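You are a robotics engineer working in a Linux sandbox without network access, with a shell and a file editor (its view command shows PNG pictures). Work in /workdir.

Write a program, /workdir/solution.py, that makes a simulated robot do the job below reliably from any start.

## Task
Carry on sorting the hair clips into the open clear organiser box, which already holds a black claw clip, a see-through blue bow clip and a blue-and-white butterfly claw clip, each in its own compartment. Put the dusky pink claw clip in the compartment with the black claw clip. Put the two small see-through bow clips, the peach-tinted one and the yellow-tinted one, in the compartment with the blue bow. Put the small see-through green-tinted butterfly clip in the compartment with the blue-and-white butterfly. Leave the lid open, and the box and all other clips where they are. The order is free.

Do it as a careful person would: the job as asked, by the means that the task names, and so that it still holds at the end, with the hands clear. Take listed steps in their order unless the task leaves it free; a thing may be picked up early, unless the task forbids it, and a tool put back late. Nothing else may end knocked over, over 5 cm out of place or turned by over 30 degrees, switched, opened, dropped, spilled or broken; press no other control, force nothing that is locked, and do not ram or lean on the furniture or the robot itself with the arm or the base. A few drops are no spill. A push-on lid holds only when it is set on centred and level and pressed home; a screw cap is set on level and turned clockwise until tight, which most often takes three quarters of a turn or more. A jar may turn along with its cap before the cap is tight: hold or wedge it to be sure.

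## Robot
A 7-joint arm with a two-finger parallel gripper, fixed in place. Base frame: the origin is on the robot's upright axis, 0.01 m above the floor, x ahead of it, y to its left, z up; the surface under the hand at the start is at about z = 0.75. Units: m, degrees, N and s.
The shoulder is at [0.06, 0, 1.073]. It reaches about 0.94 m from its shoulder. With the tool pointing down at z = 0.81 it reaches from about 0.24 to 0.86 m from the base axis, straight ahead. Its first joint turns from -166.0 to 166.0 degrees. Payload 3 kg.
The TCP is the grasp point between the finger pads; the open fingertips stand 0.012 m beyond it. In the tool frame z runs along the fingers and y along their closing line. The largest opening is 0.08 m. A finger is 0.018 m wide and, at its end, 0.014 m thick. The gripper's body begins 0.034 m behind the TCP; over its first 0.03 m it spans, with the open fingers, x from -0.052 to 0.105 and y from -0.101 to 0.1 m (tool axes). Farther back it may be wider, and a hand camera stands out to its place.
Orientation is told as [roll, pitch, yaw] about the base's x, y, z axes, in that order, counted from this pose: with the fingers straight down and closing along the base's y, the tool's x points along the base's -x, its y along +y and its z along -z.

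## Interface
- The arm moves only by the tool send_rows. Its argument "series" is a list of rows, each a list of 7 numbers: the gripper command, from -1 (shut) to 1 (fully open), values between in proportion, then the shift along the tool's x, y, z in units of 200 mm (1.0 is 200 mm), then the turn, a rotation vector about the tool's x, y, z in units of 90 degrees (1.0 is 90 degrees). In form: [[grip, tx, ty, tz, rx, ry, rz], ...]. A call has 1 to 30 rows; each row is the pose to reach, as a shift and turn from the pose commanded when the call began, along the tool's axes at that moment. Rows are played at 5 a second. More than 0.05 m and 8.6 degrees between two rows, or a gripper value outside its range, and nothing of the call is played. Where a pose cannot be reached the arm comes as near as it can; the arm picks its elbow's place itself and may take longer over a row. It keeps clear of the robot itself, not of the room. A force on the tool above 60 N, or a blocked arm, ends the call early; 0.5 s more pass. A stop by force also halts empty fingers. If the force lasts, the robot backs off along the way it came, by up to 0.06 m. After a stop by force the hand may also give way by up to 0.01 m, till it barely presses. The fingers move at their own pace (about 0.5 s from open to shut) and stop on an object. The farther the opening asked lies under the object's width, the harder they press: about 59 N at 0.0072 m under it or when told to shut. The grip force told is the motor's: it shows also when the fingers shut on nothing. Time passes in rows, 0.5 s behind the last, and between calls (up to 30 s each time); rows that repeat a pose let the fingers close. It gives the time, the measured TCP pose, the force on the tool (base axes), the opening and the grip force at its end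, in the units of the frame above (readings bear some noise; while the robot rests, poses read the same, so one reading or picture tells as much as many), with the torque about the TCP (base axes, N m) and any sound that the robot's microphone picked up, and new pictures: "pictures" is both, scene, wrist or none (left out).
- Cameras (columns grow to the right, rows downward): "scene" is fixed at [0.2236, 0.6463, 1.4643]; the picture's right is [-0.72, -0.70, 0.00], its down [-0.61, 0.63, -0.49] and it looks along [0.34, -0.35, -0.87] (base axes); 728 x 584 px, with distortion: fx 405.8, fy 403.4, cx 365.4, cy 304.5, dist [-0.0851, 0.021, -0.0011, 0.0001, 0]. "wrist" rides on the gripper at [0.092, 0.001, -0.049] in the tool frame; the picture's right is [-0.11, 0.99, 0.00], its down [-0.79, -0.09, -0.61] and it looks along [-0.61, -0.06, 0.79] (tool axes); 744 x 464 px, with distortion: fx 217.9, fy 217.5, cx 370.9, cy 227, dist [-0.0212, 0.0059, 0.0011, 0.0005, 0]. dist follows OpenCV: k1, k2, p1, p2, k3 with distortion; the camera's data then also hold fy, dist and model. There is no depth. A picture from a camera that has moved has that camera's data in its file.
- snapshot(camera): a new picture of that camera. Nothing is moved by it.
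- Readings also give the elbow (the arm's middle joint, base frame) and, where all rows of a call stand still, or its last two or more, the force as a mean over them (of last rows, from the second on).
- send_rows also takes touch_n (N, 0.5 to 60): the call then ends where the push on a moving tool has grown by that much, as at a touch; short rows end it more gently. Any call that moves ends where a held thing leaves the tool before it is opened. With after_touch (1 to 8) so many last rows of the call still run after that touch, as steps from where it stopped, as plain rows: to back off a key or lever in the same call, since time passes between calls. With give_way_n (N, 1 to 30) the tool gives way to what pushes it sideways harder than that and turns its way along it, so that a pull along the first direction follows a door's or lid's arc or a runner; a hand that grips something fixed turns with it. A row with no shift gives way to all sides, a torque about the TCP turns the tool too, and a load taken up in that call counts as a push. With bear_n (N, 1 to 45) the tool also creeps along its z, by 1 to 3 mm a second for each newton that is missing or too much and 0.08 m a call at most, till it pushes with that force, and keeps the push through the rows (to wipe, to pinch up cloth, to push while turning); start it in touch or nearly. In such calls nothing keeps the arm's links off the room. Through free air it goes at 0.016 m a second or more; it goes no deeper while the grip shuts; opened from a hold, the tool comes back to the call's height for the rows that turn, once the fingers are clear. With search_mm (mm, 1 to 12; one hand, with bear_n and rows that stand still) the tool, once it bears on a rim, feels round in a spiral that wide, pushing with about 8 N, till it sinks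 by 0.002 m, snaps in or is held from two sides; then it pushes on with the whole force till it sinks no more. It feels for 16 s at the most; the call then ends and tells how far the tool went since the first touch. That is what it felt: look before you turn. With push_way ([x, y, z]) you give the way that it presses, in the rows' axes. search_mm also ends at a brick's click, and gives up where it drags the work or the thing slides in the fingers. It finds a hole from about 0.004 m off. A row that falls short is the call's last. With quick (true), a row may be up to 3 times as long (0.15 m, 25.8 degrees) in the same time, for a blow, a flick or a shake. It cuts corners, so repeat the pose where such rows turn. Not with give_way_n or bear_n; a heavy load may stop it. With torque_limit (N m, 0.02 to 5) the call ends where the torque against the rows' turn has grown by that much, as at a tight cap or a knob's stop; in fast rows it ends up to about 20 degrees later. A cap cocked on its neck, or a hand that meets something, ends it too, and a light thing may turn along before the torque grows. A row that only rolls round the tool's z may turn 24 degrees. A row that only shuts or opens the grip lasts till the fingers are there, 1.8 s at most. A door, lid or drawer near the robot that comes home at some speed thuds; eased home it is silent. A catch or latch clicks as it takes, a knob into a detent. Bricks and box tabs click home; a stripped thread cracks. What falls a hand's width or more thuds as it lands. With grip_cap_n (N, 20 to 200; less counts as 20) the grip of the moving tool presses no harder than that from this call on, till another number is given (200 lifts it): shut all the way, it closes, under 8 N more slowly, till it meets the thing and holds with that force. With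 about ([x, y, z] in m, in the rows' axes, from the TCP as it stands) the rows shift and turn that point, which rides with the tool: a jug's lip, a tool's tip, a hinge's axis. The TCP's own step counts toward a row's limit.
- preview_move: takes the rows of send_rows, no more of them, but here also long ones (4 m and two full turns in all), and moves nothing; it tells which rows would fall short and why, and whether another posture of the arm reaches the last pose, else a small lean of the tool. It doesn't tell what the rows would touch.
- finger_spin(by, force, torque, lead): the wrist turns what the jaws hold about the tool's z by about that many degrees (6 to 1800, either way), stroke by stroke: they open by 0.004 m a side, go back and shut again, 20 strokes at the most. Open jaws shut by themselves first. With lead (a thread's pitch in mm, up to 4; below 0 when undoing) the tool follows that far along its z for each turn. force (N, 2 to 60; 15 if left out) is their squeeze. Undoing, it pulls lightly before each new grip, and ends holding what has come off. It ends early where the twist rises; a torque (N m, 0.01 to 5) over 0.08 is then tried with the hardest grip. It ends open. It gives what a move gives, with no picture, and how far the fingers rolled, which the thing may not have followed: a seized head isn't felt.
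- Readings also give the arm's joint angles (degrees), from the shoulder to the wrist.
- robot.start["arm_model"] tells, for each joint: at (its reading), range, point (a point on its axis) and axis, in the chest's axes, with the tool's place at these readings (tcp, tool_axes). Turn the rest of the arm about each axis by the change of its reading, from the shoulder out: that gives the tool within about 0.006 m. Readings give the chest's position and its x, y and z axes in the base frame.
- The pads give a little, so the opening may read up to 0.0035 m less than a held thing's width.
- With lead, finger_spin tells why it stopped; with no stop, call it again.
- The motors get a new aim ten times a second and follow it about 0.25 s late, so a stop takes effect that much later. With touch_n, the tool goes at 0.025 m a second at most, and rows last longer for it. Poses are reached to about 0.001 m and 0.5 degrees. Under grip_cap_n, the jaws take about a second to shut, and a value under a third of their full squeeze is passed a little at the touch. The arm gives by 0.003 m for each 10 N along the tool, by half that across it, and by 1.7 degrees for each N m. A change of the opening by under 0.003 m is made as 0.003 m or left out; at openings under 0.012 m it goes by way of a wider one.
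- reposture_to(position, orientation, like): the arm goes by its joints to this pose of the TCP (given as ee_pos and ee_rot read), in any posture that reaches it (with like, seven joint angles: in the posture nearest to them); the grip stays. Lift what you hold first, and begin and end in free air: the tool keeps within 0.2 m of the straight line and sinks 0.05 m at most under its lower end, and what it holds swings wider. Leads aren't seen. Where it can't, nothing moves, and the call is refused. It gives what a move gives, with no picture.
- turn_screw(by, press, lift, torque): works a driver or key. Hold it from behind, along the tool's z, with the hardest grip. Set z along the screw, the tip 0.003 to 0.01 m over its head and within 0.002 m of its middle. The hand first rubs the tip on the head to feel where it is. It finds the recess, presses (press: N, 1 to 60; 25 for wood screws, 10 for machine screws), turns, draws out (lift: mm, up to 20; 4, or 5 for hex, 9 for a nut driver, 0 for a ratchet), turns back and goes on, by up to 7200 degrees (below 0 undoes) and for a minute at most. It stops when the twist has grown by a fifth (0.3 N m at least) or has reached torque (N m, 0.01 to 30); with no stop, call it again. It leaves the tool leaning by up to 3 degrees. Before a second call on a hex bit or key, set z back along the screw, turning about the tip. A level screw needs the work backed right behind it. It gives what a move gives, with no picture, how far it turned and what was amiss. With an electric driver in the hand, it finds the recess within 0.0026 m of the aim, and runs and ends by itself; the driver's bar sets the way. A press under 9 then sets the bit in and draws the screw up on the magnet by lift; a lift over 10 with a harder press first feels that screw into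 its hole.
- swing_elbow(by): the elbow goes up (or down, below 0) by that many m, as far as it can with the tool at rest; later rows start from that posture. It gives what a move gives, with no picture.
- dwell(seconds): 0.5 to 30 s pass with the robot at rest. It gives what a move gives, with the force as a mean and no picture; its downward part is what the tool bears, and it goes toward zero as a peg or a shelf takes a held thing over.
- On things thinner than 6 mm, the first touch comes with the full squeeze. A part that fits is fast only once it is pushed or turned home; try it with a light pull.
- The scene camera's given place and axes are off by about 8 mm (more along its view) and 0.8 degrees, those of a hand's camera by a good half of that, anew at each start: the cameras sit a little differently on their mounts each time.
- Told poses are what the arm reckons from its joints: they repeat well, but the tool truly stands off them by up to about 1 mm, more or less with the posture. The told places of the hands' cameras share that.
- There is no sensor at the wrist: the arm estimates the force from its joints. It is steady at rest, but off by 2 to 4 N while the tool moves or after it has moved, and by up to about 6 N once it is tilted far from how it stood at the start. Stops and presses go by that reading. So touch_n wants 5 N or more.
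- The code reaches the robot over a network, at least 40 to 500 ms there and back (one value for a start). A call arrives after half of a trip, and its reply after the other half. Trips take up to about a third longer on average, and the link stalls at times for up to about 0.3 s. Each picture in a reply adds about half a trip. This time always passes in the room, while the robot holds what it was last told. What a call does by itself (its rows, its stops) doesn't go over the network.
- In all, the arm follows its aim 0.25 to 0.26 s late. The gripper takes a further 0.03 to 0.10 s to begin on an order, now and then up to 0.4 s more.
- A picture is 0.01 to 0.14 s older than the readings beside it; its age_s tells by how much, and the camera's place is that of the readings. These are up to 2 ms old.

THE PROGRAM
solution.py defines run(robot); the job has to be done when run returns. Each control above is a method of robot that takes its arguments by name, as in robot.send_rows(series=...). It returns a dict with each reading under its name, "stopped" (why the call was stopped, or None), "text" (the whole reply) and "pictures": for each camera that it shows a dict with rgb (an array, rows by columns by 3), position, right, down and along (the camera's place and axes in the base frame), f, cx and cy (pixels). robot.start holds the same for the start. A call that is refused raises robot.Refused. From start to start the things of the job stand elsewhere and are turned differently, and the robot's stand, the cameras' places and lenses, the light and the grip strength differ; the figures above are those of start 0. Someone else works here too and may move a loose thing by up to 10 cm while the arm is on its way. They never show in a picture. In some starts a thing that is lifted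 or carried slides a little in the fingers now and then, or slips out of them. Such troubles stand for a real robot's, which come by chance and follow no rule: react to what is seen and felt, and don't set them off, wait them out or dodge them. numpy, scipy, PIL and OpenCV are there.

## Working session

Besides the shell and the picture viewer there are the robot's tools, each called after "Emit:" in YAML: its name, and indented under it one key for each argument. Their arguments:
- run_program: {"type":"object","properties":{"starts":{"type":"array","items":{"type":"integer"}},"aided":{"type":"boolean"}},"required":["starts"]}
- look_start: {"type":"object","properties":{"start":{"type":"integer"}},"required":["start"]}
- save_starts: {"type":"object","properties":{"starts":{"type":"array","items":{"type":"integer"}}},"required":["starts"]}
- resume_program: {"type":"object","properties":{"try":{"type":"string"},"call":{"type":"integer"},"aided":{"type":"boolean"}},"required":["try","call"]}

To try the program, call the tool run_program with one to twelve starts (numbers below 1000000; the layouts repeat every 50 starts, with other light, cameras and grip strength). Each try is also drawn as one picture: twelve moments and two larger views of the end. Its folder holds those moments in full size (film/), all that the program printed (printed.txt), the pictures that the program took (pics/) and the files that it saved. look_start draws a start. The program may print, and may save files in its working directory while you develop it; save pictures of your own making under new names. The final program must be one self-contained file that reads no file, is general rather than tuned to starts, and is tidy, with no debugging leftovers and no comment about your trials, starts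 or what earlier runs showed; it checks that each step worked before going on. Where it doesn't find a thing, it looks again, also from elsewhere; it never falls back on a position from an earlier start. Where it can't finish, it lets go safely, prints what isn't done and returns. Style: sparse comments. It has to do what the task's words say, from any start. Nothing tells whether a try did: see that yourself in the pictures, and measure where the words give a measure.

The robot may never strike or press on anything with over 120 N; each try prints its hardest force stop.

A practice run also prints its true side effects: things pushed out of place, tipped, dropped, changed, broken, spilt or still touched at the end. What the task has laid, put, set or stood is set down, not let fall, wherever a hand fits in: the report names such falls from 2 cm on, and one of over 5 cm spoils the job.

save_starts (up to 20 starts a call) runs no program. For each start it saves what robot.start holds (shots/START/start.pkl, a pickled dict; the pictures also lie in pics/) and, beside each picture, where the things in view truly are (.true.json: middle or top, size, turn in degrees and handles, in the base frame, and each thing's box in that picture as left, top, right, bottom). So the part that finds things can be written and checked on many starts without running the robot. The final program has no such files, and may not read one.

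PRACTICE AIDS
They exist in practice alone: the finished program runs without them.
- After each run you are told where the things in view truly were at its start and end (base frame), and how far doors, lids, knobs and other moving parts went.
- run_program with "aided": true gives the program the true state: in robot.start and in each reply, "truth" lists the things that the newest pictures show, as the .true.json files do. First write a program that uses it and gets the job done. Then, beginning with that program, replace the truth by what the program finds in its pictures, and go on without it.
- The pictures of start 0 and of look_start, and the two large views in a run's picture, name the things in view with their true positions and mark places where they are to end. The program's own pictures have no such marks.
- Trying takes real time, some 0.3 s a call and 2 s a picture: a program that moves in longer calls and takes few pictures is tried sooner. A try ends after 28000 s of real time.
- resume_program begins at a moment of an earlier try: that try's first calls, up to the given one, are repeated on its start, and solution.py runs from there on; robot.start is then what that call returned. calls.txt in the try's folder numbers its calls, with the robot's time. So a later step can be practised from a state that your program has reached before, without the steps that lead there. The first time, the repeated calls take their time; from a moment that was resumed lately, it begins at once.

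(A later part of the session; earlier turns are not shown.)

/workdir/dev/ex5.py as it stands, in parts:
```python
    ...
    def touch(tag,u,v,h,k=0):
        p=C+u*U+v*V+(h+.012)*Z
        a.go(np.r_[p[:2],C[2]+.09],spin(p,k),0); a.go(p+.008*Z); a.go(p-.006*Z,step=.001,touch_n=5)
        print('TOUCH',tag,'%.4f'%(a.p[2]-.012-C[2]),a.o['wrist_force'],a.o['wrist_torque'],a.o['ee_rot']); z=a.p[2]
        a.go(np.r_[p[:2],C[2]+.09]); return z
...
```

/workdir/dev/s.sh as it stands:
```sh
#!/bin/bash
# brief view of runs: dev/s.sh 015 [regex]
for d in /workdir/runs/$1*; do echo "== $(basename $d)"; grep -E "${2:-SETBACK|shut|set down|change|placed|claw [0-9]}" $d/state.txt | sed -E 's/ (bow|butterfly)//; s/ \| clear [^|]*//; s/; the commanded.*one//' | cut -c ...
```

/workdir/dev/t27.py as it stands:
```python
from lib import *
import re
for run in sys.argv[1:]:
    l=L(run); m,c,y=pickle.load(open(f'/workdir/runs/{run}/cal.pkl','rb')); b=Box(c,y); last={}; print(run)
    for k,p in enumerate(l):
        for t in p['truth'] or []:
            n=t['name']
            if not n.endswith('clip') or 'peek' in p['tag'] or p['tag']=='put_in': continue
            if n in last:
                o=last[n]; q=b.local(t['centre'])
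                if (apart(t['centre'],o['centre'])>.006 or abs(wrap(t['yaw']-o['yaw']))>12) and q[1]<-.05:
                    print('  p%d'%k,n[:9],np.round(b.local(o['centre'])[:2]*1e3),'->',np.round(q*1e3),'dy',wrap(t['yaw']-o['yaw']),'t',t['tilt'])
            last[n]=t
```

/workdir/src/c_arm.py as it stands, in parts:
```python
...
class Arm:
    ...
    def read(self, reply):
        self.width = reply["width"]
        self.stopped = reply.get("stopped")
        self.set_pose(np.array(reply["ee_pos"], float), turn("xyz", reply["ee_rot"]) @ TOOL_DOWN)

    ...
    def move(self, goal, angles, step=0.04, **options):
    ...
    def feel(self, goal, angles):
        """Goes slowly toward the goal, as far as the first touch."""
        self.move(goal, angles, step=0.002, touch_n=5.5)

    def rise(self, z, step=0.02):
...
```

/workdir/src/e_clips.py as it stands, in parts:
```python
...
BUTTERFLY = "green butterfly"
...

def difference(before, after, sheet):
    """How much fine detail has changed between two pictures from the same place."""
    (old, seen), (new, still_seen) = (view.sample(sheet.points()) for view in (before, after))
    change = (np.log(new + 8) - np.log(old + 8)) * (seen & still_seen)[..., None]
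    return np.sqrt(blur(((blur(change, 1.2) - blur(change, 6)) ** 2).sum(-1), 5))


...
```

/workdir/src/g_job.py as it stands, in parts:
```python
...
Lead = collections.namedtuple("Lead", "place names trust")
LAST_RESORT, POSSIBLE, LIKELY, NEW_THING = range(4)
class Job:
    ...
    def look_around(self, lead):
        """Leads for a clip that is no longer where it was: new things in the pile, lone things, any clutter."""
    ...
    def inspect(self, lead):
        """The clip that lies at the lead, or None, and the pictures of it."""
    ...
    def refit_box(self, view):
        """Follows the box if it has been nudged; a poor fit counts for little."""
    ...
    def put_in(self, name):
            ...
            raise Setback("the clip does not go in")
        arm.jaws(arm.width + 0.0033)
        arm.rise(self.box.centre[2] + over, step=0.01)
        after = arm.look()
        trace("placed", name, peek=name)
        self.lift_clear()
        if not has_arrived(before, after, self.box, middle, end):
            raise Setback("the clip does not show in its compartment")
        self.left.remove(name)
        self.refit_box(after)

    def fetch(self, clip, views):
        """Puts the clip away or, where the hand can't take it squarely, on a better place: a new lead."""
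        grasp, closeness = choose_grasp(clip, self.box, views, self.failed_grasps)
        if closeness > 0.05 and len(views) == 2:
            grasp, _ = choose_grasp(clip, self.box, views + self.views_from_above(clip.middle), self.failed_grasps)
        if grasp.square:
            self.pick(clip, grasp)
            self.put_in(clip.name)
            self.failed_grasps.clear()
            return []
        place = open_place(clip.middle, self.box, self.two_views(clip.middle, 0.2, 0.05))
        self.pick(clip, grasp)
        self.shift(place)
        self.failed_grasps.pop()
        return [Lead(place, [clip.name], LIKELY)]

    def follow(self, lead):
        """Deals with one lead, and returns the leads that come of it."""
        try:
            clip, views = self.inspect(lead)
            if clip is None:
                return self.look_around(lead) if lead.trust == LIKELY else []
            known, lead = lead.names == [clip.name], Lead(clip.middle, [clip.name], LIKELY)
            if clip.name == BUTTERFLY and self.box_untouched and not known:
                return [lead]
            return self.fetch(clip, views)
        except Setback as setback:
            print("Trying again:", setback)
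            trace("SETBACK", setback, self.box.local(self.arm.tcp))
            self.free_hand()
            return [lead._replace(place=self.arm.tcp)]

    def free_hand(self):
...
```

```bash
cd /workdir; dev/s.sh 016 'SETBACK|shut|set down|change|placed|grasp|refit' | cut -c1-130; python3 dev/t27.py 016_start13 016_start62 016_start22 016_start0 016_start60 2>&1 | tail -30
```

```text
== 016_start0
  56 p17 grasp ((156 (179 45 -1) 0.04399 False 6.498e-10))
  78 p19 shut peach 0.0305 0.02999 | inhand [-5. -0.  7.] y39 t0
  85 p20 set down [-0.0864 -0.0770 0.0095] 0.0305 None
  95 p22 grasp ((0 (37 -0 0) 0.0381 True 0.0001545))
 110 p22 shut peach 0.024 0.0241 | inhand [0. 0. 6.] y-0 t0
 117 p24 refit [0.0000 -0.0001 -0.0004] -0.1953 0.9524
 127 p26 placed peach| blue  -20 18 11 y-2 t0 | peach -17 -9 10 y-7 t0
 128 p27 change 0.1306
 128 p27 refit [-0.0002 0.0000 0.0002] 0.03897 0.9545
 135 p29 grasp ((141 (186 45 6) 0.0449 False 0.02458))
 156 p31 shut yellow 0.0316 0.0309 | inhand [-1. -0. 11.] y4 t0
 165 p32 set down [-0.1719 -0.0006 0.0098] 0.0316 None
 174 p34 grasp ((0 (98 -0 0) 0.03765 True 0))
 189 p34 shut yellow 0.0235 0.02365 | inhand [-1.  1.  6.] y0 t0
 197 p36 refit [0.0003 0.0001 -0.0001] -0.005602 0.9524
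 205 p38 placed yellow| blue  -20 18 11 y-2 t1 | yello -18 -30 11 y-174 t44
 207 p39 change 0.1943
 207 p39 refit [-0.0000 -0.0002 -0.0002] -0.05623 1
 225 p45 grasp ((1 (140 -0 0) 0.03407 True 0))
 241 p45 shut green 0.0205 0.02007 | inhand [-0.  0.  6.] y0 t0
 248 p47 refit [0.0016 0.0016 0.0021] -0.2859 0.7333
 255 p49 placed green| blue  -20 18 11 y-2 t1 | green 58 -13 11 y150 t48
 257 p50 change 0.09229
 257 p50 refit [0.0011 0.0011 0.0019] -0.3129 0.7333
 267 p54 grasp ((0 (37 -0 0) 0.04975 True 0))
 277 p54 shut pink claw 0.0356 0.03575 | inhand [ 2.  0. 20.] y-7 t104
 284 p56 refit [-0.0007 -0.0008 -0.0005] 0.3106 0.9474
 293 p58 placed pink claw| blue  -21 18 16 y-5 t31 | pink  -93 -11 9 y85 t104
 293 p59 change 0.2551
 293 p59 refit [-0.0006 -0.0000 -0.0003] -0.02767 0.8947
== 016_start13
  44 p15 grasp ((1 (142 -0 0) 0.0381 True 0))
  59 p15 shut peach 0 0.0241 | inhand [ 71. -11.   7.] y-1 t0
  59 p16 SETBACK the fingers shut on nothing [-0.1339 -0.2023 0.0129]
  82 p24 grasp ((1 (-35 -0 0) 0.0381 True 0))
  96 p24 shut peach 0.0239 0.0241 | inhand [ 0. -0.  7.] y-0 t0
  98 p25 SETBACK stopped in row 4: the held thing left the tool [-0.1324 -0.1298 0.0495]
 190 p47 grasp ((96 (182 45 2) 0.03765 False 0))
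 212 p49 shut yellow 0.0238 0.02365 | inhand [-1.  0. 13.] y-0 t0
 218 p50 set down [-0.1084 -0.0716 0.0251] 0.0238 stopped in row 8: the force on the tool changed by as much as was asked; the com
 252 p58 grasp ((3 (89 -0 0) 0.03759 True 0.00649))
 265 p58 shut yellow 0.0231 0.02359 | inhand [-1.  1.  9.] y-1 t171
 268 p59 SETBACK stopped in row 9: the held thing left the tool [-0.1632 -0.1390 0.0507]
 299 p69 grasp ((1 (-15 -0 0) 0.03759 True 0))
 313 p69 shut yellow 0.0149 0.02359 | inhand [-4. -3. 12.] y5 t164
 315 p70 SETBACK the clip does not sit right in the fingers [-0.2282 -0.2529 0.0165]
 320 p72 grasp ((59 (79 -0 0) 0.0449 True 0.05764))
 328 p74 grasp ((53 (79 -0 0) 0.0449 True 0.04302))
 339 p74 shut yellow 0.0312 0.0309 | inhand [-0.  0.  9.] y4 t171
 346 p76 refit [-0.0002 -0.0001 0.0001] -0.05082 0.8333
 354 p78 placed yellow| blue  -20 18 11 y-3 t0 | yello -20 -11 7 y-107 t171
 355 p79 change 0.2312
 355 p79 refit [-0.0000 -0.0001 -0.0004] 0.1451 0.8333
 361 p81 grasp ((104 (156 14 -6) 0.0439 False 0.008164))
 379 p83 shut green 0.031 0.0299 | inhand [-3. -0.  8.] y1 t1
 387 p84 set down [-0.1124 0.0058 0.0030] 0.031 None
 395 p86 grasp ((0 (74 -0 0) 0.03418 True 0))
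 409 p86 shut green 0.0204 0.02018 | inhand [1. 0. 7.] y0 t0
 417 p88 refit [0.0014 -0.0003 0.0015] -0.2588 0.8667
 423 p90 placed green| blue  -20 18 13 y-3 t17 | green 55 -23 9 y168 t41
 424 p91 change 0.117
 424 p91 refit [0.0006 0.0022 0.0017] -0.295 0.7059
 434 p95 grasp ((0 (32 -0 0) 0.05019 True 0))
 443 p95 shut pink claw 0.0359 0.03619 | inhand [ 0. -1. 20.] y-2 t104
 450 p97 refit [-0.0011 -0.0010 -0.0004] 0.3713 0.8667
 459 p99 placed pink claw| blue  -20 19 15 y-8 t27 | pink  -91 -10 9 y87 t104
 459 p100 change 0.2355
 459 p100 refit [0.0001 0.0003 -0.0004] -0.01744 0.8667
 570 p132 grasp ((1 (115 -0 0) 0.03804 True 0))
 583 p132 shut peach 0.0239 0.02404 | inhand [0. 0. 8.] y-0 t177
 590 p134 refit [-0.0000 0.0003 -0.0004] -0.0542 0.9375
 598 p136 placed peach| blue  -20 19 15 y-8 t27 | peach -8 -10 18 y105 t86
 599 p137 change 0.2382
 599 p137 refit [0.0002 -0.0001 -0.0004] 0.0139 0.9375
== 016_start22
  42 p14 grasp ((0 (49 -0 0) 0.0381 True 0))
  56 p14 shut peach 0 0.0241 | inhand [57. -6.  7.] y2 t0
  56 p15 SETBACK the fingers shut on nothing [-0.1535 -0.1978 0.0128]
  80 p23 grasp ((0 (57 -0 0) 0.0381 True 1.613e-08))
  93 p23 shut peach 0.0238 0.0241 | inhand [-1.  1.  7.] y0 t0
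  99 p25 refit [0.0005 -0.0005 -0.0005] -0.1029 1
 108 p27 placed peach| blue  -22 18 10 y-2 t0 | peach -18 -10 9 y-3 t0
 109 p28 change 0.1612
 109 p28 refit [-0.0009 0.0009 0.0006] 0.02351 1
 124 p32 grasp ((0 (48 -0 0) 0.03765 True 5.065e-08))
 136 p32 shut yellow 0.0235 0.02365 | inhand [1. 1. 6.] y-1 t0
 142 p34 refit [0.0004 -0.0005 -0.0003] -0.0478 0.95
 151 p36 placed yellow| blue  -21 17 10 y-2 t1 | yello -20 -32 10 y165 t44
 152 p37 change 0.2061
 152 p37 refit [-0.0004 0.0001 -0.0002] -0.02801 1
 187 p47 grasp ((156 (179 45 -1) 0.04408 False 0))
 207 p49 shut green 0.0308 0.03008 | inhand [-5. -1.  8.] y-42 t0
 215 p50 set down [-0.1130 0.0476 0.0101] 0.0308 None
 224 p52 grasp ((21 (36 -0 0) 0.0439 True 0.04918))
 238 p52 shut green 0.0311 0.0299 | inhand [-0.  1.  7.] y1 t41
 246 p54 refit [-0.0007 -0.0008 -0.0014] 0.6914 0.7333
 253 p56 placed green| blue  -20 17 12 y-3 t12 | green 58 -18 8 y144 t41
 254 p57 change 0.2765
 254 p57 refit [0.0013 -0.0002 0.0009] -0.2803 0.6875
 264 p61 grasp ((0 (40 -0 0) 0.0513 True 0))
 274 p61 shut pink claw 0.0358 0.0373 | inhand [-0.  1. 21.] y-5 t104
 280 p63 refit [-0.0001 0.0006 -0.0004] 0.05299 0.9412
 289 p65 placed pink claw| blue  -21 17 15 y-9 t27 | pink  -94 -15 8 y86 t104
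 289 p66 change 0.1752
 289 p66 refit [0.0002 -0.0001 -0.0002] 0.03211 0.9412
== 016_start60
  65 p17 grasp ((0 (77 -0 0) 0.0381 True 0))
  79 p17 shut peach 0.0239 0.0241 | inhand [1. 0. 6.] y-0 t0
  86 p19 refit [-0.0001 -0.0003 -0.0004] -0.02258 0.9048
  98 p21 placed peach| blue  -19 18 10 y-2 t0 | peach -17 -16 10 y-164 t44
 100 p22 change 0.1392
 100 p22 refit [-0.0000 0.0002 -0.0005] -0.1222 0.8571
 106 p24 grasp ((0 (71 -0 0) 0.03765 True 0))
 122 p24 shut yellow 0.0235 0.02365 | inhand [ 1. -0.  7.] y0 t1
 130 p26 refit [0.0000 -0.0001 -0.0003] 0.1616 0.8696
 140 p28 placed yellow| blue  -19 17 12 y-2 t14 | yello -20 -2 16 y-2 t21
 142 p29 change 0.1476
 142 p29 refit [0.0002 0.0001 -0.0003] -0.1105 0.9524
 156 p33 grasp ((1 (-11 -0 0) 0.03418 True 0))
 171 p33 shut green 0.0205 0.02018 | inhand [ 1. -1.  6.] y-0 t0
 181 p35 refit [-0.0001 0.0004 -0.0002] 0.04821 0.6667
 190 p37 placed green| blue  -19 18 15 y-7 t27 | green 55 -33 8 y159 t41
 192 p38 change 0.1194
 192 p38 refit [-0.0002 0.0004 -0.0002] -0.07502 0.6471
 203 p42 grasp ((0 (43 -0 0) 0.05 True 0))
 214 p42 shut pink claw 0.0354 0.036 | inhand [ 3. -1. 20.] y-8 t104
 222 p44 refit [-0.0001 -0.0009 -0.0004] 0.01114 1
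 233 p46 placed pink claw| blue  -19 18 15 y-7 t27 | pink  -91 -9 14 y83 t101
 233 p47 change 0.2755
 233 p47 refit [0.0002 0.0000 -0.0005] 0.1313 0.9474
== 016_start62
  68 p18 grasp ((14 (-20 -0 0) 0.0381 True 0.03136))
  83 p18 shut peach 0.024 0.0241 | inhand [-1. -1.  6.] y1 t0
  91 p20 refit [-0.0000 -0.0007 -0.0001] -0.1399 0.95
 101 p22 placed peach| blue  -19 19 13 y-2 t10 | peach -15 -3 11 y168 t6
 103 p23 change 0.1578
 103 p23 refit [0.0001 0.0001 -0.0002] 0.022 0.8571
 108 p25 grasp ((1 (134 -0 0) 0.03765 True 0))
 124 p25 shut yellow 0.0235 0.02365 | inhand [0. 0. 6.] y0 t0
 132 p27 refit [-0.0001 0.0011 -0.0001] -0.3753 0.9048
 141 p29 placed yellow| blue  -20 19 17 y-11 t28 | yello -19 -28 8 y-106 t171
 142 p30 change 0.1959
 142 p30 refit [0.0001 0.0002 -0.0003] 0.07696 1
 191 p42 grasp ((0 (50 -0 0) 0.03408 True 0))
 207 p42 shut green 0.0204 0.02008 | inhand [ 0. -0.  6.] y0 t0
 216 p44 refit [0.0012 -0.0009 0.0019] -0.1867 0.7333
 224 p46 placed green| blue  -21 19 17 y-11 t28 | green 57 -11 10 y-10 t0
 226 p47 change 0.1353
 226 p47 refit [0.0013 0.0017 0.0019] -0.5771 0.6875
 239 p51 grasp ((0 (51 -0 0) 0.05023 True 0))
 250 p51 shut pink claw 0.0357 0.03623 | inhand [ 2. -1. 19.] y-6 t104
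 256 p53 refit [-0.0008 -0.0004 -0.0003] 0.3093 0.9474
 266 p55 placed pink claw| blue  -20 19 17 y-11 t27 | pink  -92 -12 10 y84 t104
 266 p56 change 0.1823
 266 p56 refit [0.0000 -0.0001 -0.0003] -0.06119 1
016_start13
  p16 peach bow [-135. -201.] -> [-133. -130.    6.] dy 0.0 t 0
  p25 peach bow [-133. -130.] -> [-367. -341.    5.] dy 0.0 t 177
  p50 yellow bo [-413.  -40.] -> [-399. -187.    4.] dy -89.0 t 171
  p59 yellow bo [-399. -187.] -> [-229. -252.    4.] dy 76.0 t 171
  p84 green but [-332.  -61.] -> [-366. -168.    6.] dy 11.0 t 0
016_start62
016_start22
  p15 peach bow [-155. -199.] -> [ -96. -196.    6.] dy 1.0 t 0
  p50 green but [-376.  -71.] -> [-334. -181.    5.] dy -7.0 t 41
016_start0
  p20 peach bow [-349.   16.] -> [-269.  -79.    7.] dy -2.0 t 0
  p32 yellow bo [-405.  -22.] -> [-408. -197.    7.] dy 8.0 t 0
016_start60
```

View /workdir/runs/016_start13/film.png

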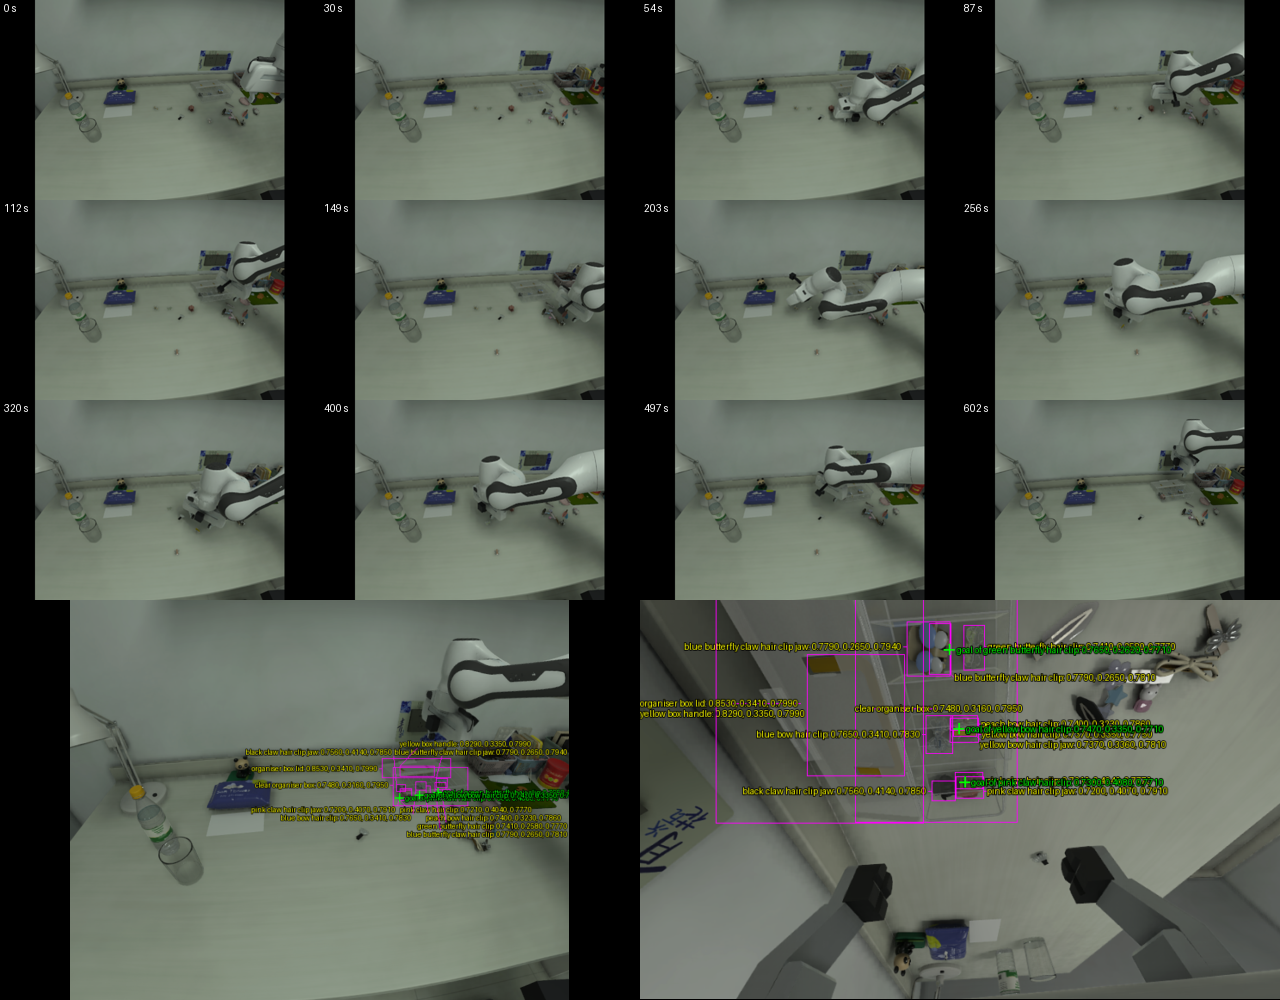

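```bash
cd /workdir && python3 - <<'E'
import re
p='src/c_arm.py'; s=open(p).read()
s=s.replace('''        """Goes slowly toward the goal, as far as the first touch."""
        self.move(goal, angles, step=0.002, touch_n=5.5)
''','''        """Goes slowly toward the goal, as far as the first touch. An early one may be noise, so it is checked."""
        self.move(goal, angles, step=0.002, touch_n=5.5)
        if np.linalg.norm(goal - self.tcp) > 0.01:
            self.move(goal, angles, step=0.002, touch_n=5.5)
''')
open(p,'w').write(s)
p='src/g_job.py'; s=open(p).read()
s=s.replace('''        self.left.remove(name)
        self.refit_box(after)
''','''        self.left.remove(name)
        self.failed_grasps.clear()
        self.refit_box(after)
''').replace('''            self.put_in(clip.name)
            self.failed_grasps.clear()
''','''            self.put_in(clip.name)
''')
s=s.replace('''        """Deals with one lead, and returns the leads that come of it."""
        try:
            clip, views = self.inspect(lead)
            if clip is None:
                return self.look_around(lead) if lead.trust == LIKELY else []
            known, lead = lead.names == [clip.name], Lead(clip.middle, [clip.name], LIKELY)
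            if clip.name == BUTTERFLY and self.box_untouched and not known:
                return [lead]
            return self.fetch(clip, views)
''','''        """Deals with one lead, and returns the leads that come of it."""
        still_open = []
        try:
            clip, views = self.inspect(lead)
            if clip is None:
                return self.look_around(lead) if lead.trust == LIKELY else []
            still_open = [] if clip.name in lead.names else [lead]
            can_wait = clip.name == BUTTERFLY and self.box_untouched and len(lead.names) > 1
            lead = Lead(clip.middle, [clip.name], LIKELY)
            return [lead] if can_wait else self.fetch(clip, views) + still_open
''').replace('''            return [lead._replace(place=self.arm.tcp)]
''','''            return [lead._replace(place=self.arm.tcp)] + still_open
''')
open(p,'w').write(s)
p='src/e_clips.py'; s=open(p).read()
s=s.replace('\n\n\n\ndef difference','\n\n\ndef difference')
if not s.endswith('\n\n'): s+='\n'
open(p,'w').write(s)
E
./build.sh dev
```

```text
1141 solution.py
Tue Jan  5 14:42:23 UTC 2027
```

Emit:
run_program:
  starts: [104,107,114,117,118,124,125,129,115,121,128,101]
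  aided: true

```text
start 104: the program ran to its end; ended at 304 s after 172 calls; force stops 0; side effects: green butterfly hair clip was let fall 3 cm into its place; yellow bow hair clip was let fall 3 cm into its place; picture: runs/017_start104/film.png
truly, at the start (base frame, m): pink claw hair clip middle [0.731, 0.358, 0.758], turned -31.0 degrees; organiser box first compartment top [0.76, 0.234, 0.755], turned -80.0 degrees; peach bow hair clip middle [0.647, 0.336, 0.759], turned 176.0 degrees; organiser box third compartment top [0.773, 0.16, 0.755], turned -80.0 degrees; green butterfly hair clip middle [0.738, 0.488, 0.759], turned 5.0 degrees; organiser box fifth compartment top [0.786, 0.086, 0.755], turned -80.0 degrees; yellow bow hair clip middle [0.621, 0.411, 0.759], turned -119.0 degrees; white plush rabbit middle [0.59, -0.041, 0.769]; pink plush hair clip jaw middle [0.682, -0.037, 0.786], turned to -0.0 degrees (shut 0.0, open 24.0); pink plush hair clip middle [0.686, -0.037, 0.782], turned -5.0 degrees; pink flat hair clip jaw middle [0.608, 0.06, 0.764], turned to -0.0 degrees (shut 0.0, open 26.0); blue flat hair clip jaw middle [0.604, 0.053, 0.758], turned to -0.0 degrees (shut 0.0, open 26.0); pink flat hair clip middle [0.602, 0.064, 0.759], turned 148.0 degrees; blue flat hair clip middle [0.596, 0.054, 0.753], turned 170.0 degrees; silver bow hair clip middle [0.526, 0.096, 0.759], turned -68.0 degrees; pink plush middle [0.691, -0.027, 0.765]
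truly, at the end (base frame, m): pink claw hair clip middle [0.75, 0.231, 0.761], turned 6.0 degrees; organiser box first compartment top [0.76, 0.234, 0.755], turned -80.0 degrees; peach bow hair clip middle [0.763, 0.157, 0.761], turned -92.0 degrees; organiser box third compartment top [0.773, 0.161, 0.755], turned -80.0 degrees; organiser box fifth compartment top [0.786, 0.087, 0.755], turned -80.0 degrees; yellow bow hair clip middle [0.745, 0.156, 0.761], turned -84.0 degrees; pink claw hair clip jaw middle [0.749, 0.233, 0.775], turned to -0.0 degrees (shut 0.0, open 52.0); black claw hair clip jaw middle [0.784, 0.239, 0.77], turned to -0.0 degrees (shut 0.0, open 52.0); black claw hair clip middle [0.781, 0.238, 0.761], turned -81.0 degrees; blue bow hair clip middle [0.791, 0.165, 0.768], turned -89.0 degrees; clear organiser box middle [0.773, 0.142, 0.78], turned -80.0 degrees; yellow bow hair clip jaw middle [0.749, 0.156, 0.758], turned to -0.0 degrees (shut 0.0, open 24.0); yellow box handle middle [0.855, 0.156, 0.783], turned to 0.3 degrees (shut 0.0, open 90.0); organiser box lid middle [0.879, 0.16, 0.784], turned to 194.0 degrees (shut 0.0, open 194.0); black flat hair clip jaw middle [0.642, 0.179, 0.762], turned to -0.0 degrees (shut 0.0, open 26.0); black flat hair clip middle [0.645, 0.172, 0.759], turned -47.0 degrees
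truly, parts that move: pink plush hair clip jaw turns from 0 (shut) to 24 (open) degrees: -0 at the start, -0 to -0 on the way, -0 at the end; pink flat hair clip jaw turns from 0 (shut) to 26 (open) degrees: -0 at the start, -0 to -0 on the way, -0 at the end; blue flat hair clip jaw turns from 0 (shut) to 26 (open) degrees: -0 at the start, -0 to -0 on the way, -0 at the end; pink basket left handle turns from 0 (shut) to 100 (open) degrees: -0 at the start, -0 to -0 on the way, -0 at the end; stapler arm turns from 0 (shut) to 9 (open) degrees: -0 at the start, -0 to -0 on the way, -0 at the end; pink claw hair clip jaw turns from 0 (shut) to 52 (open) degrees: -0 at the start, -0 to -0 on the way, -0 at the end; black flat hair clip jaw turns from 0 (shut) to 26 (open) degrees: -0 at the start, -0 to -0 on the way, -0 at the end; black claw hair clip jaw turns from 0 (shut) to 52 (open) degrees: -0 at the start, -0 to -0 on the way, -0 at the end
Trying again: the fingers shut on nothing

start 107: the program ran to its end; ended at 1773 s after 1051 calls; force stops 1, the hardest at 85 N; side effects: box was pushed out of place; flat clear was pushed out of place; clip green was dropped, not set down; green butterfly hair clip was let fall 6 cm into its place; picture: runs/017_start107/film.png
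truly, at the start (base frame, m): pink claw hair clip middle [0.622, 0.243, 0.774], turned -24.0 degrees; organiser box first compartment top [0.703, 0.153, 0.771], turned -65.0 degrees; peach bow hair clip middle [0.53, 0.243, 0.774], turned 23.0 degrees; organiser box third compartment top [0.735, 0.085, 0.771], turned -65.0 degrees; green butterfly hair clip middle [0.713, 0.458, 0.774], turned 156.0 degrees; organiser box fifth compartment top [0.766, 0.017, 0.771], turned -65.0 degrees; yellow bow hair clip middle [0.662, 0.365, 0.774], turned -15.0 degrees; silver bow hair clip middle [0.509, -0.059, 0.775], turned -67.0 degrees; cream spotted bow hair clip middle [0.521, -0.015, 0.777], turned 3.0 degrees; white plush rabbit middle [0.581, -0.174, 0.785]; pink bear hair clip middle [0.545, 0.018, 0.776], turned -85.0 degrees; long pale pink hair clip middle [0.567, 0.0, 0.774], turned 4.0 degrees; blue flat hair clip middle [0.597, -0.069, 0.769], turned 166.0 degrees; pink flat hair clip jaw middle [0.609, -0.064, 0.78], turned to -0.0 degrees (shut 0.0, open 26.0); blue flat hair clip jaw middle [0.605, -0.071, 0.773], turned to -0.0 degrees (shut 0.0, open 26.0); pink flat hair clip middle [0.604, -0.06, 0.774], turned 144.0 degrees
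truly, at the end (base frame, m): pink claw hair clip middle [0.622, 0.243, 0.774], turned -24.0 degrees; organiser box first compartment top [0.671, 0.003, 0.771], turned -32.0 degrees; peach bow hair clip middle [0.733, -0.036, 0.777], turned 166.0 degrees; organiser box third compartment top [0.735, -0.036, 0.771], turned -32.0 degrees; green butterfly hair clip middle [0.668, 0.074, 0.774], turned -104.0 degrees; yellow bow hair clip middle [0.72, -0.063, 0.775], turned -165.0 degrees; black claw hair clip jaw middle [0.679, 0.02, 0.785], turned to -0.0 degrees (shut 0.0, open 52.0); black claw hair clip middle [0.678, 0.018, 0.776], turned -4.0 degrees; black flat hair clip jaw middle [0.592, 0.05, 0.779], turned to -0.0 degrees (shut 0.0, open 26.0); black flat hair clip middle [0.596, 0.043, 0.776], turned -36.0 degrees; lilac flower hair clip middle [0.596, 0.0, 0.781], turned 15.0 degrees; blue star hair clip middle [0.582, 0.027, 0.775], turned -96.0 degrees; yellow box handle middle [0.793, 0.021, 0.798], turned to 1.6 degrees (shut 0.0, open 90.0); blue bow hair clip middle [0.748, -0.013, 0.784], turned -51.0 degrees; organiser box lid middle [0.806, 0.042, 0.799], turned to 194.0 degrees (shut 0.0, open 194.0); blue bow hair clip jaw middle [0.746, -0.011, 0.778], turned to -0.0 degrees (shut 0.0, open 24.0)
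truly, parts that move: pink flat hair clip jaw turns from 0 (shut) to 26 (open) degrees: -0 at the start, -0 to -0 on the way, -0 at the end; blue flat hair clip jaw turns from 0 (shut) to 26 (open) degrees: -0 at the start, -0 to -0 on the way, -0 at the end; pink plush hair clip jaw turns from 0 (shut) to 24 (open) degrees: -0 at the start, -0 to -0 on the way, -0 at the end; blue butterfly claw hair clip jaw turns from 0 (shut) to 52 (open) degrees: -0 at the start, -0 to -0 on the way, -0 at the end; blue bow hair clip jaw turns from 0 (shut) to 24 (open) degrees: -0 at the start, -0 to -0 on the way, -0 at the end; yellow box handle turns from 0 (shut) to 90 (open) degrees: 0.3 at the start, 0.3 to 1.6 on the way, 1.6 at the end; black claw hair clip jaw turns from 0 (shut) to 52 (open) degrees: -0 at the start, -0 to -0 on the way, -0 at the end; organiser box lid turns from 0 (shut) to 194 (open) degrees: 194 at the start, 194 to 194 on the way, 194 at the end
for the hand at the green butterfly
Trying again: no room for the hand at the green butterfly
Trying again: no room for the hand at the green butterfly
Trying again: no room for the hand at the green butterfly
Trying again: no room for the hand at the green butterfly
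Trying again: no room for the hand at the green butterfly
Trying again: no room for the hand at the green butterfly
Trying again: no room for the hand at the green butterfly
Trying again: no room for the hand at the green butterfly
Trying again: no room for the hand at the green butterfly
Trying again: no room for the hand at the green butterfly
Trying again: no room for the hand at the green butterfly
Trying again: no room for the hand at the green butterfly
Trying again: no room for the hand at the green butterfly
Trying again: no room for the hand at the green butterfly
Trying again: no room for the hand at the green butterfly
Trying again: no room for the hand at the green butterfly
Trying again: no room for the hand at the green butterfly
Trying again: no room for the hand at the green butterfly
Trying again: no room for the hand at the green butterfly
Trying again: no room for the hand at the green butterfly
Trying again: no room for the hand at the green butterfly
Trying again: no room for the hand at the green butterfly
Trying again: no room for the hand at the green butterfly
Trying again: no room for the hand at the green butterfly
Trying again: no room for the hand at the green butterfly
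Trying again: no room for the hand at the green butterfly
Trying again: no room for the hand at the green butterfly
Trying again: no room for the hand at the green butterfly
Trying again: no room for the hand at the green butterfly
Trying again: no room for the hand at the green butterfly
Trying again: no room for the hand at the green butterfly
Trying again: no room for the hand at the green butterfly
Trying again: no room for the hand at the green butterfly
Trying again: no room for the hand at the green butterfly
Trying again: no room for the hand at the green butterfly
Trying again: no room for the hand at the green butterfly
Trying again: no room for the hand at the green butterfly
Trying again: no room for the hand at the green butterfly
Trying again: no room for the hand at the green butterfly
Trying again: no room for the hand at the green butterfly
Not done: the green butterfly clip was not seen to end in its compartment.
Not done: the pink claw clip was not seen to end in its compartment.

start 114: the program ran to its end; ended at 533 s after 266 calls; force stops 0; side effects: green butterfly hair clip was let fall 3 cm into its place; picture: runs/017_start114/film.png
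truly, at the start (base frame, m): pink claw hair clip middle [0.644, 0.373, 0.759], turned -34.0 degrees; organiser box first compartment top [0.769, 0.288, 0.756], turned -96.0 degrees; peach bow hair clip middle [0.591, 0.363, 0.759], turned -90.0 degrees; organiser box third compartment top [0.762, 0.213, 0.756], turned -96.0 degrees; green butterfly hair clip middle [0.611, 0.541, 0.759], turned 53.0 degrees; organiser box fifth compartment top [0.755, 0.139, 0.756], turned -96.0 degrees; yellow bow hair clip middle [0.693, 0.591, 0.759], turned 46.0 degrees; silver bow hair clip middle [0.53, 0.101, 0.76], turned -83.0 degrees; cream spotted bow hair clip middle [0.527, 0.142, 0.762], turned -1.0 degrees; white plush rabbit middle [0.577, -0.02, 0.77]; pink bear hair clip middle [0.553, 0.174, 0.761], turned -89.0 degrees; long pale pink hair clip middle [0.574, 0.154, 0.759], turned 1.0 degrees; pink flat hair clip jaw middle [0.615, 0.071, 0.765], turned to -0.0 degrees (shut 0.0, open 26.0); pink flat hair clip middle [0.609, 0.075, 0.759], turned 149.0 degrees; lilac flower hair clip middle [0.603, 0.153, 0.766], turned 12.0 degrees; blue flat hair clip jaw middle [0.611, 0.064, 0.758], turned to -0.0 degrees (shut 0.0, open 26.0)
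truly, at the end (base frame, m): tumbler middle [0.545, 0.877, 0.802], turned -91.0 degrees; white tissue middle [0.675, 0.831, 0.753], its own corners [[0.626, 0.914, 0.753], [0.634, 0.744, 0.753], [0.724, 0.749, 0.753], [0.716, 0.919, 0.753]], 100% lying open; purple tissue pack middle [0.784, 0.829, 0.777]; water bottle middle [0.608, 0.99, 0.859], turned -114.0 degrees; clear shell hair clip jaw middle [0.614, 0.47, 0.754], turned to -0.0 degrees (shut 0.0, open 24.0); clear shell hair clip middle [0.615, 0.467, 0.76], turned -70.0 degrees; panda phone stand middle [0.897, 0.861, 0.798], turned -90.0 degrees
truly, parts that move: pink flat hair clip jaw turns from 0 (shut) to 26 (open) degrees: -0 at the start, -0 to -0 on the way, -0 at the end; blue flat hair clip jaw turns from 0 (shut) to 26 (open) degrees: -0 at the start, -0 to -0 on the way, -0 at the end; pink plush hair clip jaw turns from 0 (shut) to 24 (open) degrees: -0 at the start, -0 to -0 on the way, -0 at the end; blue butterfly claw hair clip jaw turns from 0 (shut) to 52 (open) degrees: -0 at the start, -0 to -0 on the way, -0 at the end; frosted flat hair clip jaw turns from 0 (shut) to 26 (open) degrees: -0 at the start, -0 to -0 on the way, -0 at the end; yellow box handle turns from 0 (shut) to 90 (open) degrees: 0.3 at the start, 0.3 to 0.4 on the way, 0.4 at the end; organiser box lid turns from 0 (shut) to 194 (open) degrees: 194 at the start, 194 to 194 on the way, 194 at the end; black claw hair clip jaw turns from 0 (shut) to 52 (open) degrees: -0 at the start, -0 to -0 on the way, -0 at the end
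Trying again: stopped in row 9: the held thing left the tool; the commanded pose is now the measured one
Trying again: the fingers shut on nothing
Not done: the peach bow clip was not seen to end in its compartment.

start 117: the program ran to its end; ended at 281 s after 170 calls; force stops 0; side effects: green butterfly hair clip was let fall 3 cm into its place; picture: runs/017_start117/film.png
truly, at the start (base frame, m): pink claw hair clip middle [0.621, 0.499, 0.766], turned -14.0 degrees; organiser box first compartment top [0.71, 0.383, 0.763], turned -79.0 degrees; peach bow hair clip middle [0.484, 0.415, 0.766], turned 136.0 degrees; organiser box third compartment top [0.723, 0.309, 0.763], turned -79.0 degrees; green butterfly hair clip middle [0.515, 0.61, 0.766], turned 104.0 degrees; organiser box fifth compartment top [0.737, 0.235, 0.763], turned -79.0 degrees; silver bow hair clip middle [0.47, 0.223, 0.767], turned -29.0 degrees; cream spotted bow hair clip middle [0.525, 0.234, 0.768], turned 7.0 degrees; pink bear hair clip middle [0.548, 0.269, 0.767], turned -82.0 degrees; black flat hair clip jaw middle [0.588, 0.298, 0.775], turned to -0.0 degrees (shut 0.0, open 26.0); blue star hair clip middle [0.583, 0.279, 0.766], turned -93.0 degrees; long pale pink hair clip middle [0.571, 0.251, 0.766], turned 8.0 degrees; black flat hair clip middle [0.594, 0.294, 0.771], turned -31.0 degrees; pink claw hair clip jaw middle [0.621, 0.502, 0.779], turned to -0.0 degrees (shut 0.0, open 52.0)
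truly, at the end (base frame, m): pink claw hair clip middle [0.698, 0.379, 0.769], turned 11.0 degrees; organiser box first compartment top [0.71, 0.383, 0.763], turned -79.0 degrees; peach bow hair clip middle [0.713, 0.308, 0.77], turned 98.0 degrees; organiser box third compartment top [0.723, 0.309, 0.763], turned -79.0 degrees; green butterfly hair clip middle [0.718, 0.233, 0.769], turned 63.0 degrees; organiser box fifth compartment top [0.737, 0.235, 0.763], turned -79.0 degrees; yellow bow hair clip middle [0.691, 0.303, 0.77], turned 100.0 degrees; pink claw hair clip jaw middle [0.697, 0.382, 0.782], turned to -0.0 degrees (shut 0.0, open 52.0); black claw hair clip jaw middle [0.732, 0.387, 0.777], turned to -0.0 degrees (shut 0.0, open 52.0); black claw hair clip middle [0.73, 0.387, 0.768], turned -81.0 degrees; blue bow hair clip middle [0.741, 0.314, 0.776], turned -84.0 degrees; clear organiser box middle [0.724, 0.29, 0.787], turned -79.0 degrees; yellow bow hair clip jaw middle [0.693, 0.304, 0.765], turned to -0.0 degrees (shut 0.0, open 24.0); yellow box handle middle [0.805, 0.305, 0.791], turned to 0.3 degrees (shut 0.0, open 90.0); organiser box lid middle [0.829, 0.31, 0.791], turned to 194.0 degrees (shut 0.0, open 194.0); blue butterfly claw hair clip jaw middle [0.752, 0.237, 0.786], turned to -0.0 degrees (shut 0.0, open 52.0)
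truly, parts that move: black flat hair clip jaw turns from 0 (shut) to 26 (open) degrees: -0 at the start, -0 to -0 on the way, -0 at the end; pink claw hair clip jaw turns from 0 (shut) to 52 (open) degrees: -0 at the start, -0 to -0 on the way, -0 at the end; frosted flat hair clip jaw turns from 0 (shut) to 26 (open) degrees: -0 at the start, -0 to -0 on the way, -0 at the end; clear shell hair clip jaw turns from 0 (shut) to 24 (open) degrees: -0 at the start, -0 to -0 on the way, -0 at the end; blue star hair clip jaw turns from 0 (shut) to 24 (open) degrees: -0 at the start, -0 to -0 on the way, -0 at the end; pink flat hair clip jaw turns from 0 (shut) to 26 (open) degrees: -0 at the start, -0 to -0 on the way, -0 at the end; blue butterfly claw hair clip jaw turns from 0 (shut) to 52 (open) degrees: -0 at the start, -0 to -0 on the way, -0 at the end; yellow box handle turns from 0 (shut) to 90 (open) degrees: 0.3 at the start, 0.3 to 0.3 on the way, 0.3 at the end

start 118: the program ran to its end; ended at 347 s after 202 calls; force stops 0; side effects: flat black was pushed out of place; green butterfly hair clip was let fall 3 cm into its place; picture: runs/017_start118/film.png
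truly, at the start (base frame, m): pink claw hair clip middle [0.545, 0.578, 0.774], turned 10.0 degrees; organiser box first compartment top [0.662, 0.516, 0.77], turned -38.0 degrees; peach bow hair clip middle [0.556, 0.323, 0.774], turned 154.0 degrees; organiser box third compartment top [0.721, 0.47, 0.77], turned -38.0 degrees; green butterfly hair clip middle [0.457, 0.744, 0.774], turned 124.0 degrees; organiser box fifth compartment top [0.78, 0.423, 0.77], turned -38.0 degrees; yellow bow hair clip middle [0.338, 0.559, 0.774], turned 64.0 degrees; clear shell hair clip middle [0.462, 0.526, 0.774], turned -37.0 degrees; pink claw hair clip jaw middle [0.544, 0.581, 0.787], turned to -0.0 degrees (shut 0.0, open 52.0); frosted flat hair clip jaw middle [0.6, 0.42, 0.773], turned to -0.0 degrees (shut 0.0, open 26.0); pink bear hair clip middle [0.61, 0.335, 0.775], turned -45.0 degrees; black flat hair clip jaw middle [0.624, 0.394, 0.777], turned to -0.0 degrees (shut 0.0, open 26.0); black flat hair clip middle [0.631, 0.392, 0.773], turned -3.0 degrees; blue star hair clip middle [0.631, 0.365, 0.774], turned -56.0 degrees; blue star hair clip jaw middle [0.629, 0.364, 0.769], turned to -0.0 degrees (shut 0.0, open 24.0); cream spotted bow hair clip middle [0.612, 0.294, 0.776], turned 43.0 degrees
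truly, at the end (base frame, m): pink claw hair clip middle [0.655, 0.503, 0.777], turned 43.0 degrees; organiser box first compartment top [0.661, 0.513, 0.77], turned -39.0 degrees; peach bow hair clip middle [0.717, 0.46, 0.777], turned 120.0 degrees; organiser box third compartment top [0.72, 0.466, 0.77], turned -39.0 degrees; green butterfly hair clip middle [0.759, 0.396, 0.775], turned 150.0 degrees; organiser box fifth compartment top [0.778, 0.419, 0.77], turned -39.0 degrees; yellow bow hair clip middle [0.716, 0.461, 0.786], turned -168.0 degrees; pink claw hair clip jaw middle [0.653, 0.505, 0.79], turned to -0.0 degrees (shut 0.0, open 52.0); black claw hair clip jaw middle [0.677, 0.533, 0.785], turned to -0.0 degrees (shut 0.0, open 52.0); yellow bow hair clip jaw middle [0.716, 0.462, 0.792], turned to -0.0 degrees (shut 0.0, open 24.0); black claw hair clip middle [0.676, 0.532, 0.776], turned -40.0 degrees; blue bow hair clip middle [0.73, 0.482, 0.783], turned -48.0 degrees; clear organiser box middle [0.732, 0.452, 0.795], turned -39.0 degrees; yellow box handle middle [0.784, 0.517, 0.799], turned to 0.3 degrees (shut 0.0, open 90.0); frosted flat hair clip jaw middle [0.601, 0.419, 0.773], turned to -0.0 degrees (shut 0.0, open 26.0); organiser box lid middle [0.8, 0.536, 0.799], turned to 194.0 degrees (shut 0.0, open 194.0)
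truly, parts that move: pink claw hair clip jaw turns from 0 (shut) to 52 (open) degrees: -0 at the start, -0 to -0 on the way, -0 at the end; frosted flat hair clip jaw turns from 0 (shut) to 26 (open) degrees: -0 at the start, -0 to -0 on the way, -0 at the end; black flat hair clip jaw turns from 0 (shut) to 26 (open) degrees: -0 at the start, -0 to -0 on the way, -0 at the end; blue star hair clip jaw turns from 0 (shut) to 24 (open) degrees: -0 at the start, -0 to -0 on the way, -0 at the end; black claw hair clip jaw turns from 0 (shut) to 52 (open) degrees: -0 at the start, -0 to -0 on the way, -0 at the end; silver bow hair clip jaw turns from 0 (shut) to 24 (open) degrees: -0 at the start, -0 to -0 on the way, -0 at the end; cream spotted bow hair clip jaw turns from 0 (shut) to 24 (open) degrees: -0 at the start, -0 to -0 on the way, -0 at the end; white plush rabbit hair clip jaw turns from 0 (shut) to 24 (open) degrees: -0 at the start, -0 to -0 on the way, -0 at the end
Trying again: the fingers shut on nothing
Trying again: stopped in row 1: the held thing left the tool; the commanded pose is now the measured one

start 124: the program ran to its end; ended at 334 s after 200 calls; force stops 0; side effects: green butterfly hair clip was let fall 3 cm into its place; picture: runs/017_start124/film.png
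truly, at the start (base frame, m): pink claw hair clip middle [0.674, 0.353, 0.769], turned -20.0 degrees; organiser box first compartment top [0.743, 0.238, 0.766], turned -92.0 degrees; peach bow hair clip middle [0.507, 0.212, 0.77], turned 10.0 degrees; organiser box third compartment top [0.74, 0.163, 0.766], turned -92.0 degrees; green butterfly hair clip middle [0.691, 0.559, 0.77], turned 16.0 degrees; organiser box fifth compartment top [0.738, 0.088, 0.766], turned -92.0 degrees; yellow bow hair clip middle [0.736, 0.575, 0.77], turned -96.0 degrees; cream spotted bow hair clip middle [0.527, 0.127, 0.772], turned -6.0 degrees; silver bow hair clip middle [0.556, 0.066, 0.77], turned -35.0 degrees; pink bear hair clip middle [0.556, 0.157, 0.771], turned -94.0 degrees; long pale pink hair clip middle [0.574, 0.135, 0.769], turned -4.0 degrees; white plush rabbit middle [0.564, -0.039, 0.78]; pink flat hair clip jaw middle [0.604, 0.08, 0.775], turned to -0.0 degrees (shut 0.0, open 26.0); lilac flower hair clip middle [0.603, 0.132, 0.776], turned 7.0 degrees; pink flat hair clip middle [0.598, 0.084, 0.77], turned 140.0 degrees; blue flat hair clip jaw middle [0.598, 0.074, 0.769], turned to -0.0 degrees (shut 0.0, open 26.0)
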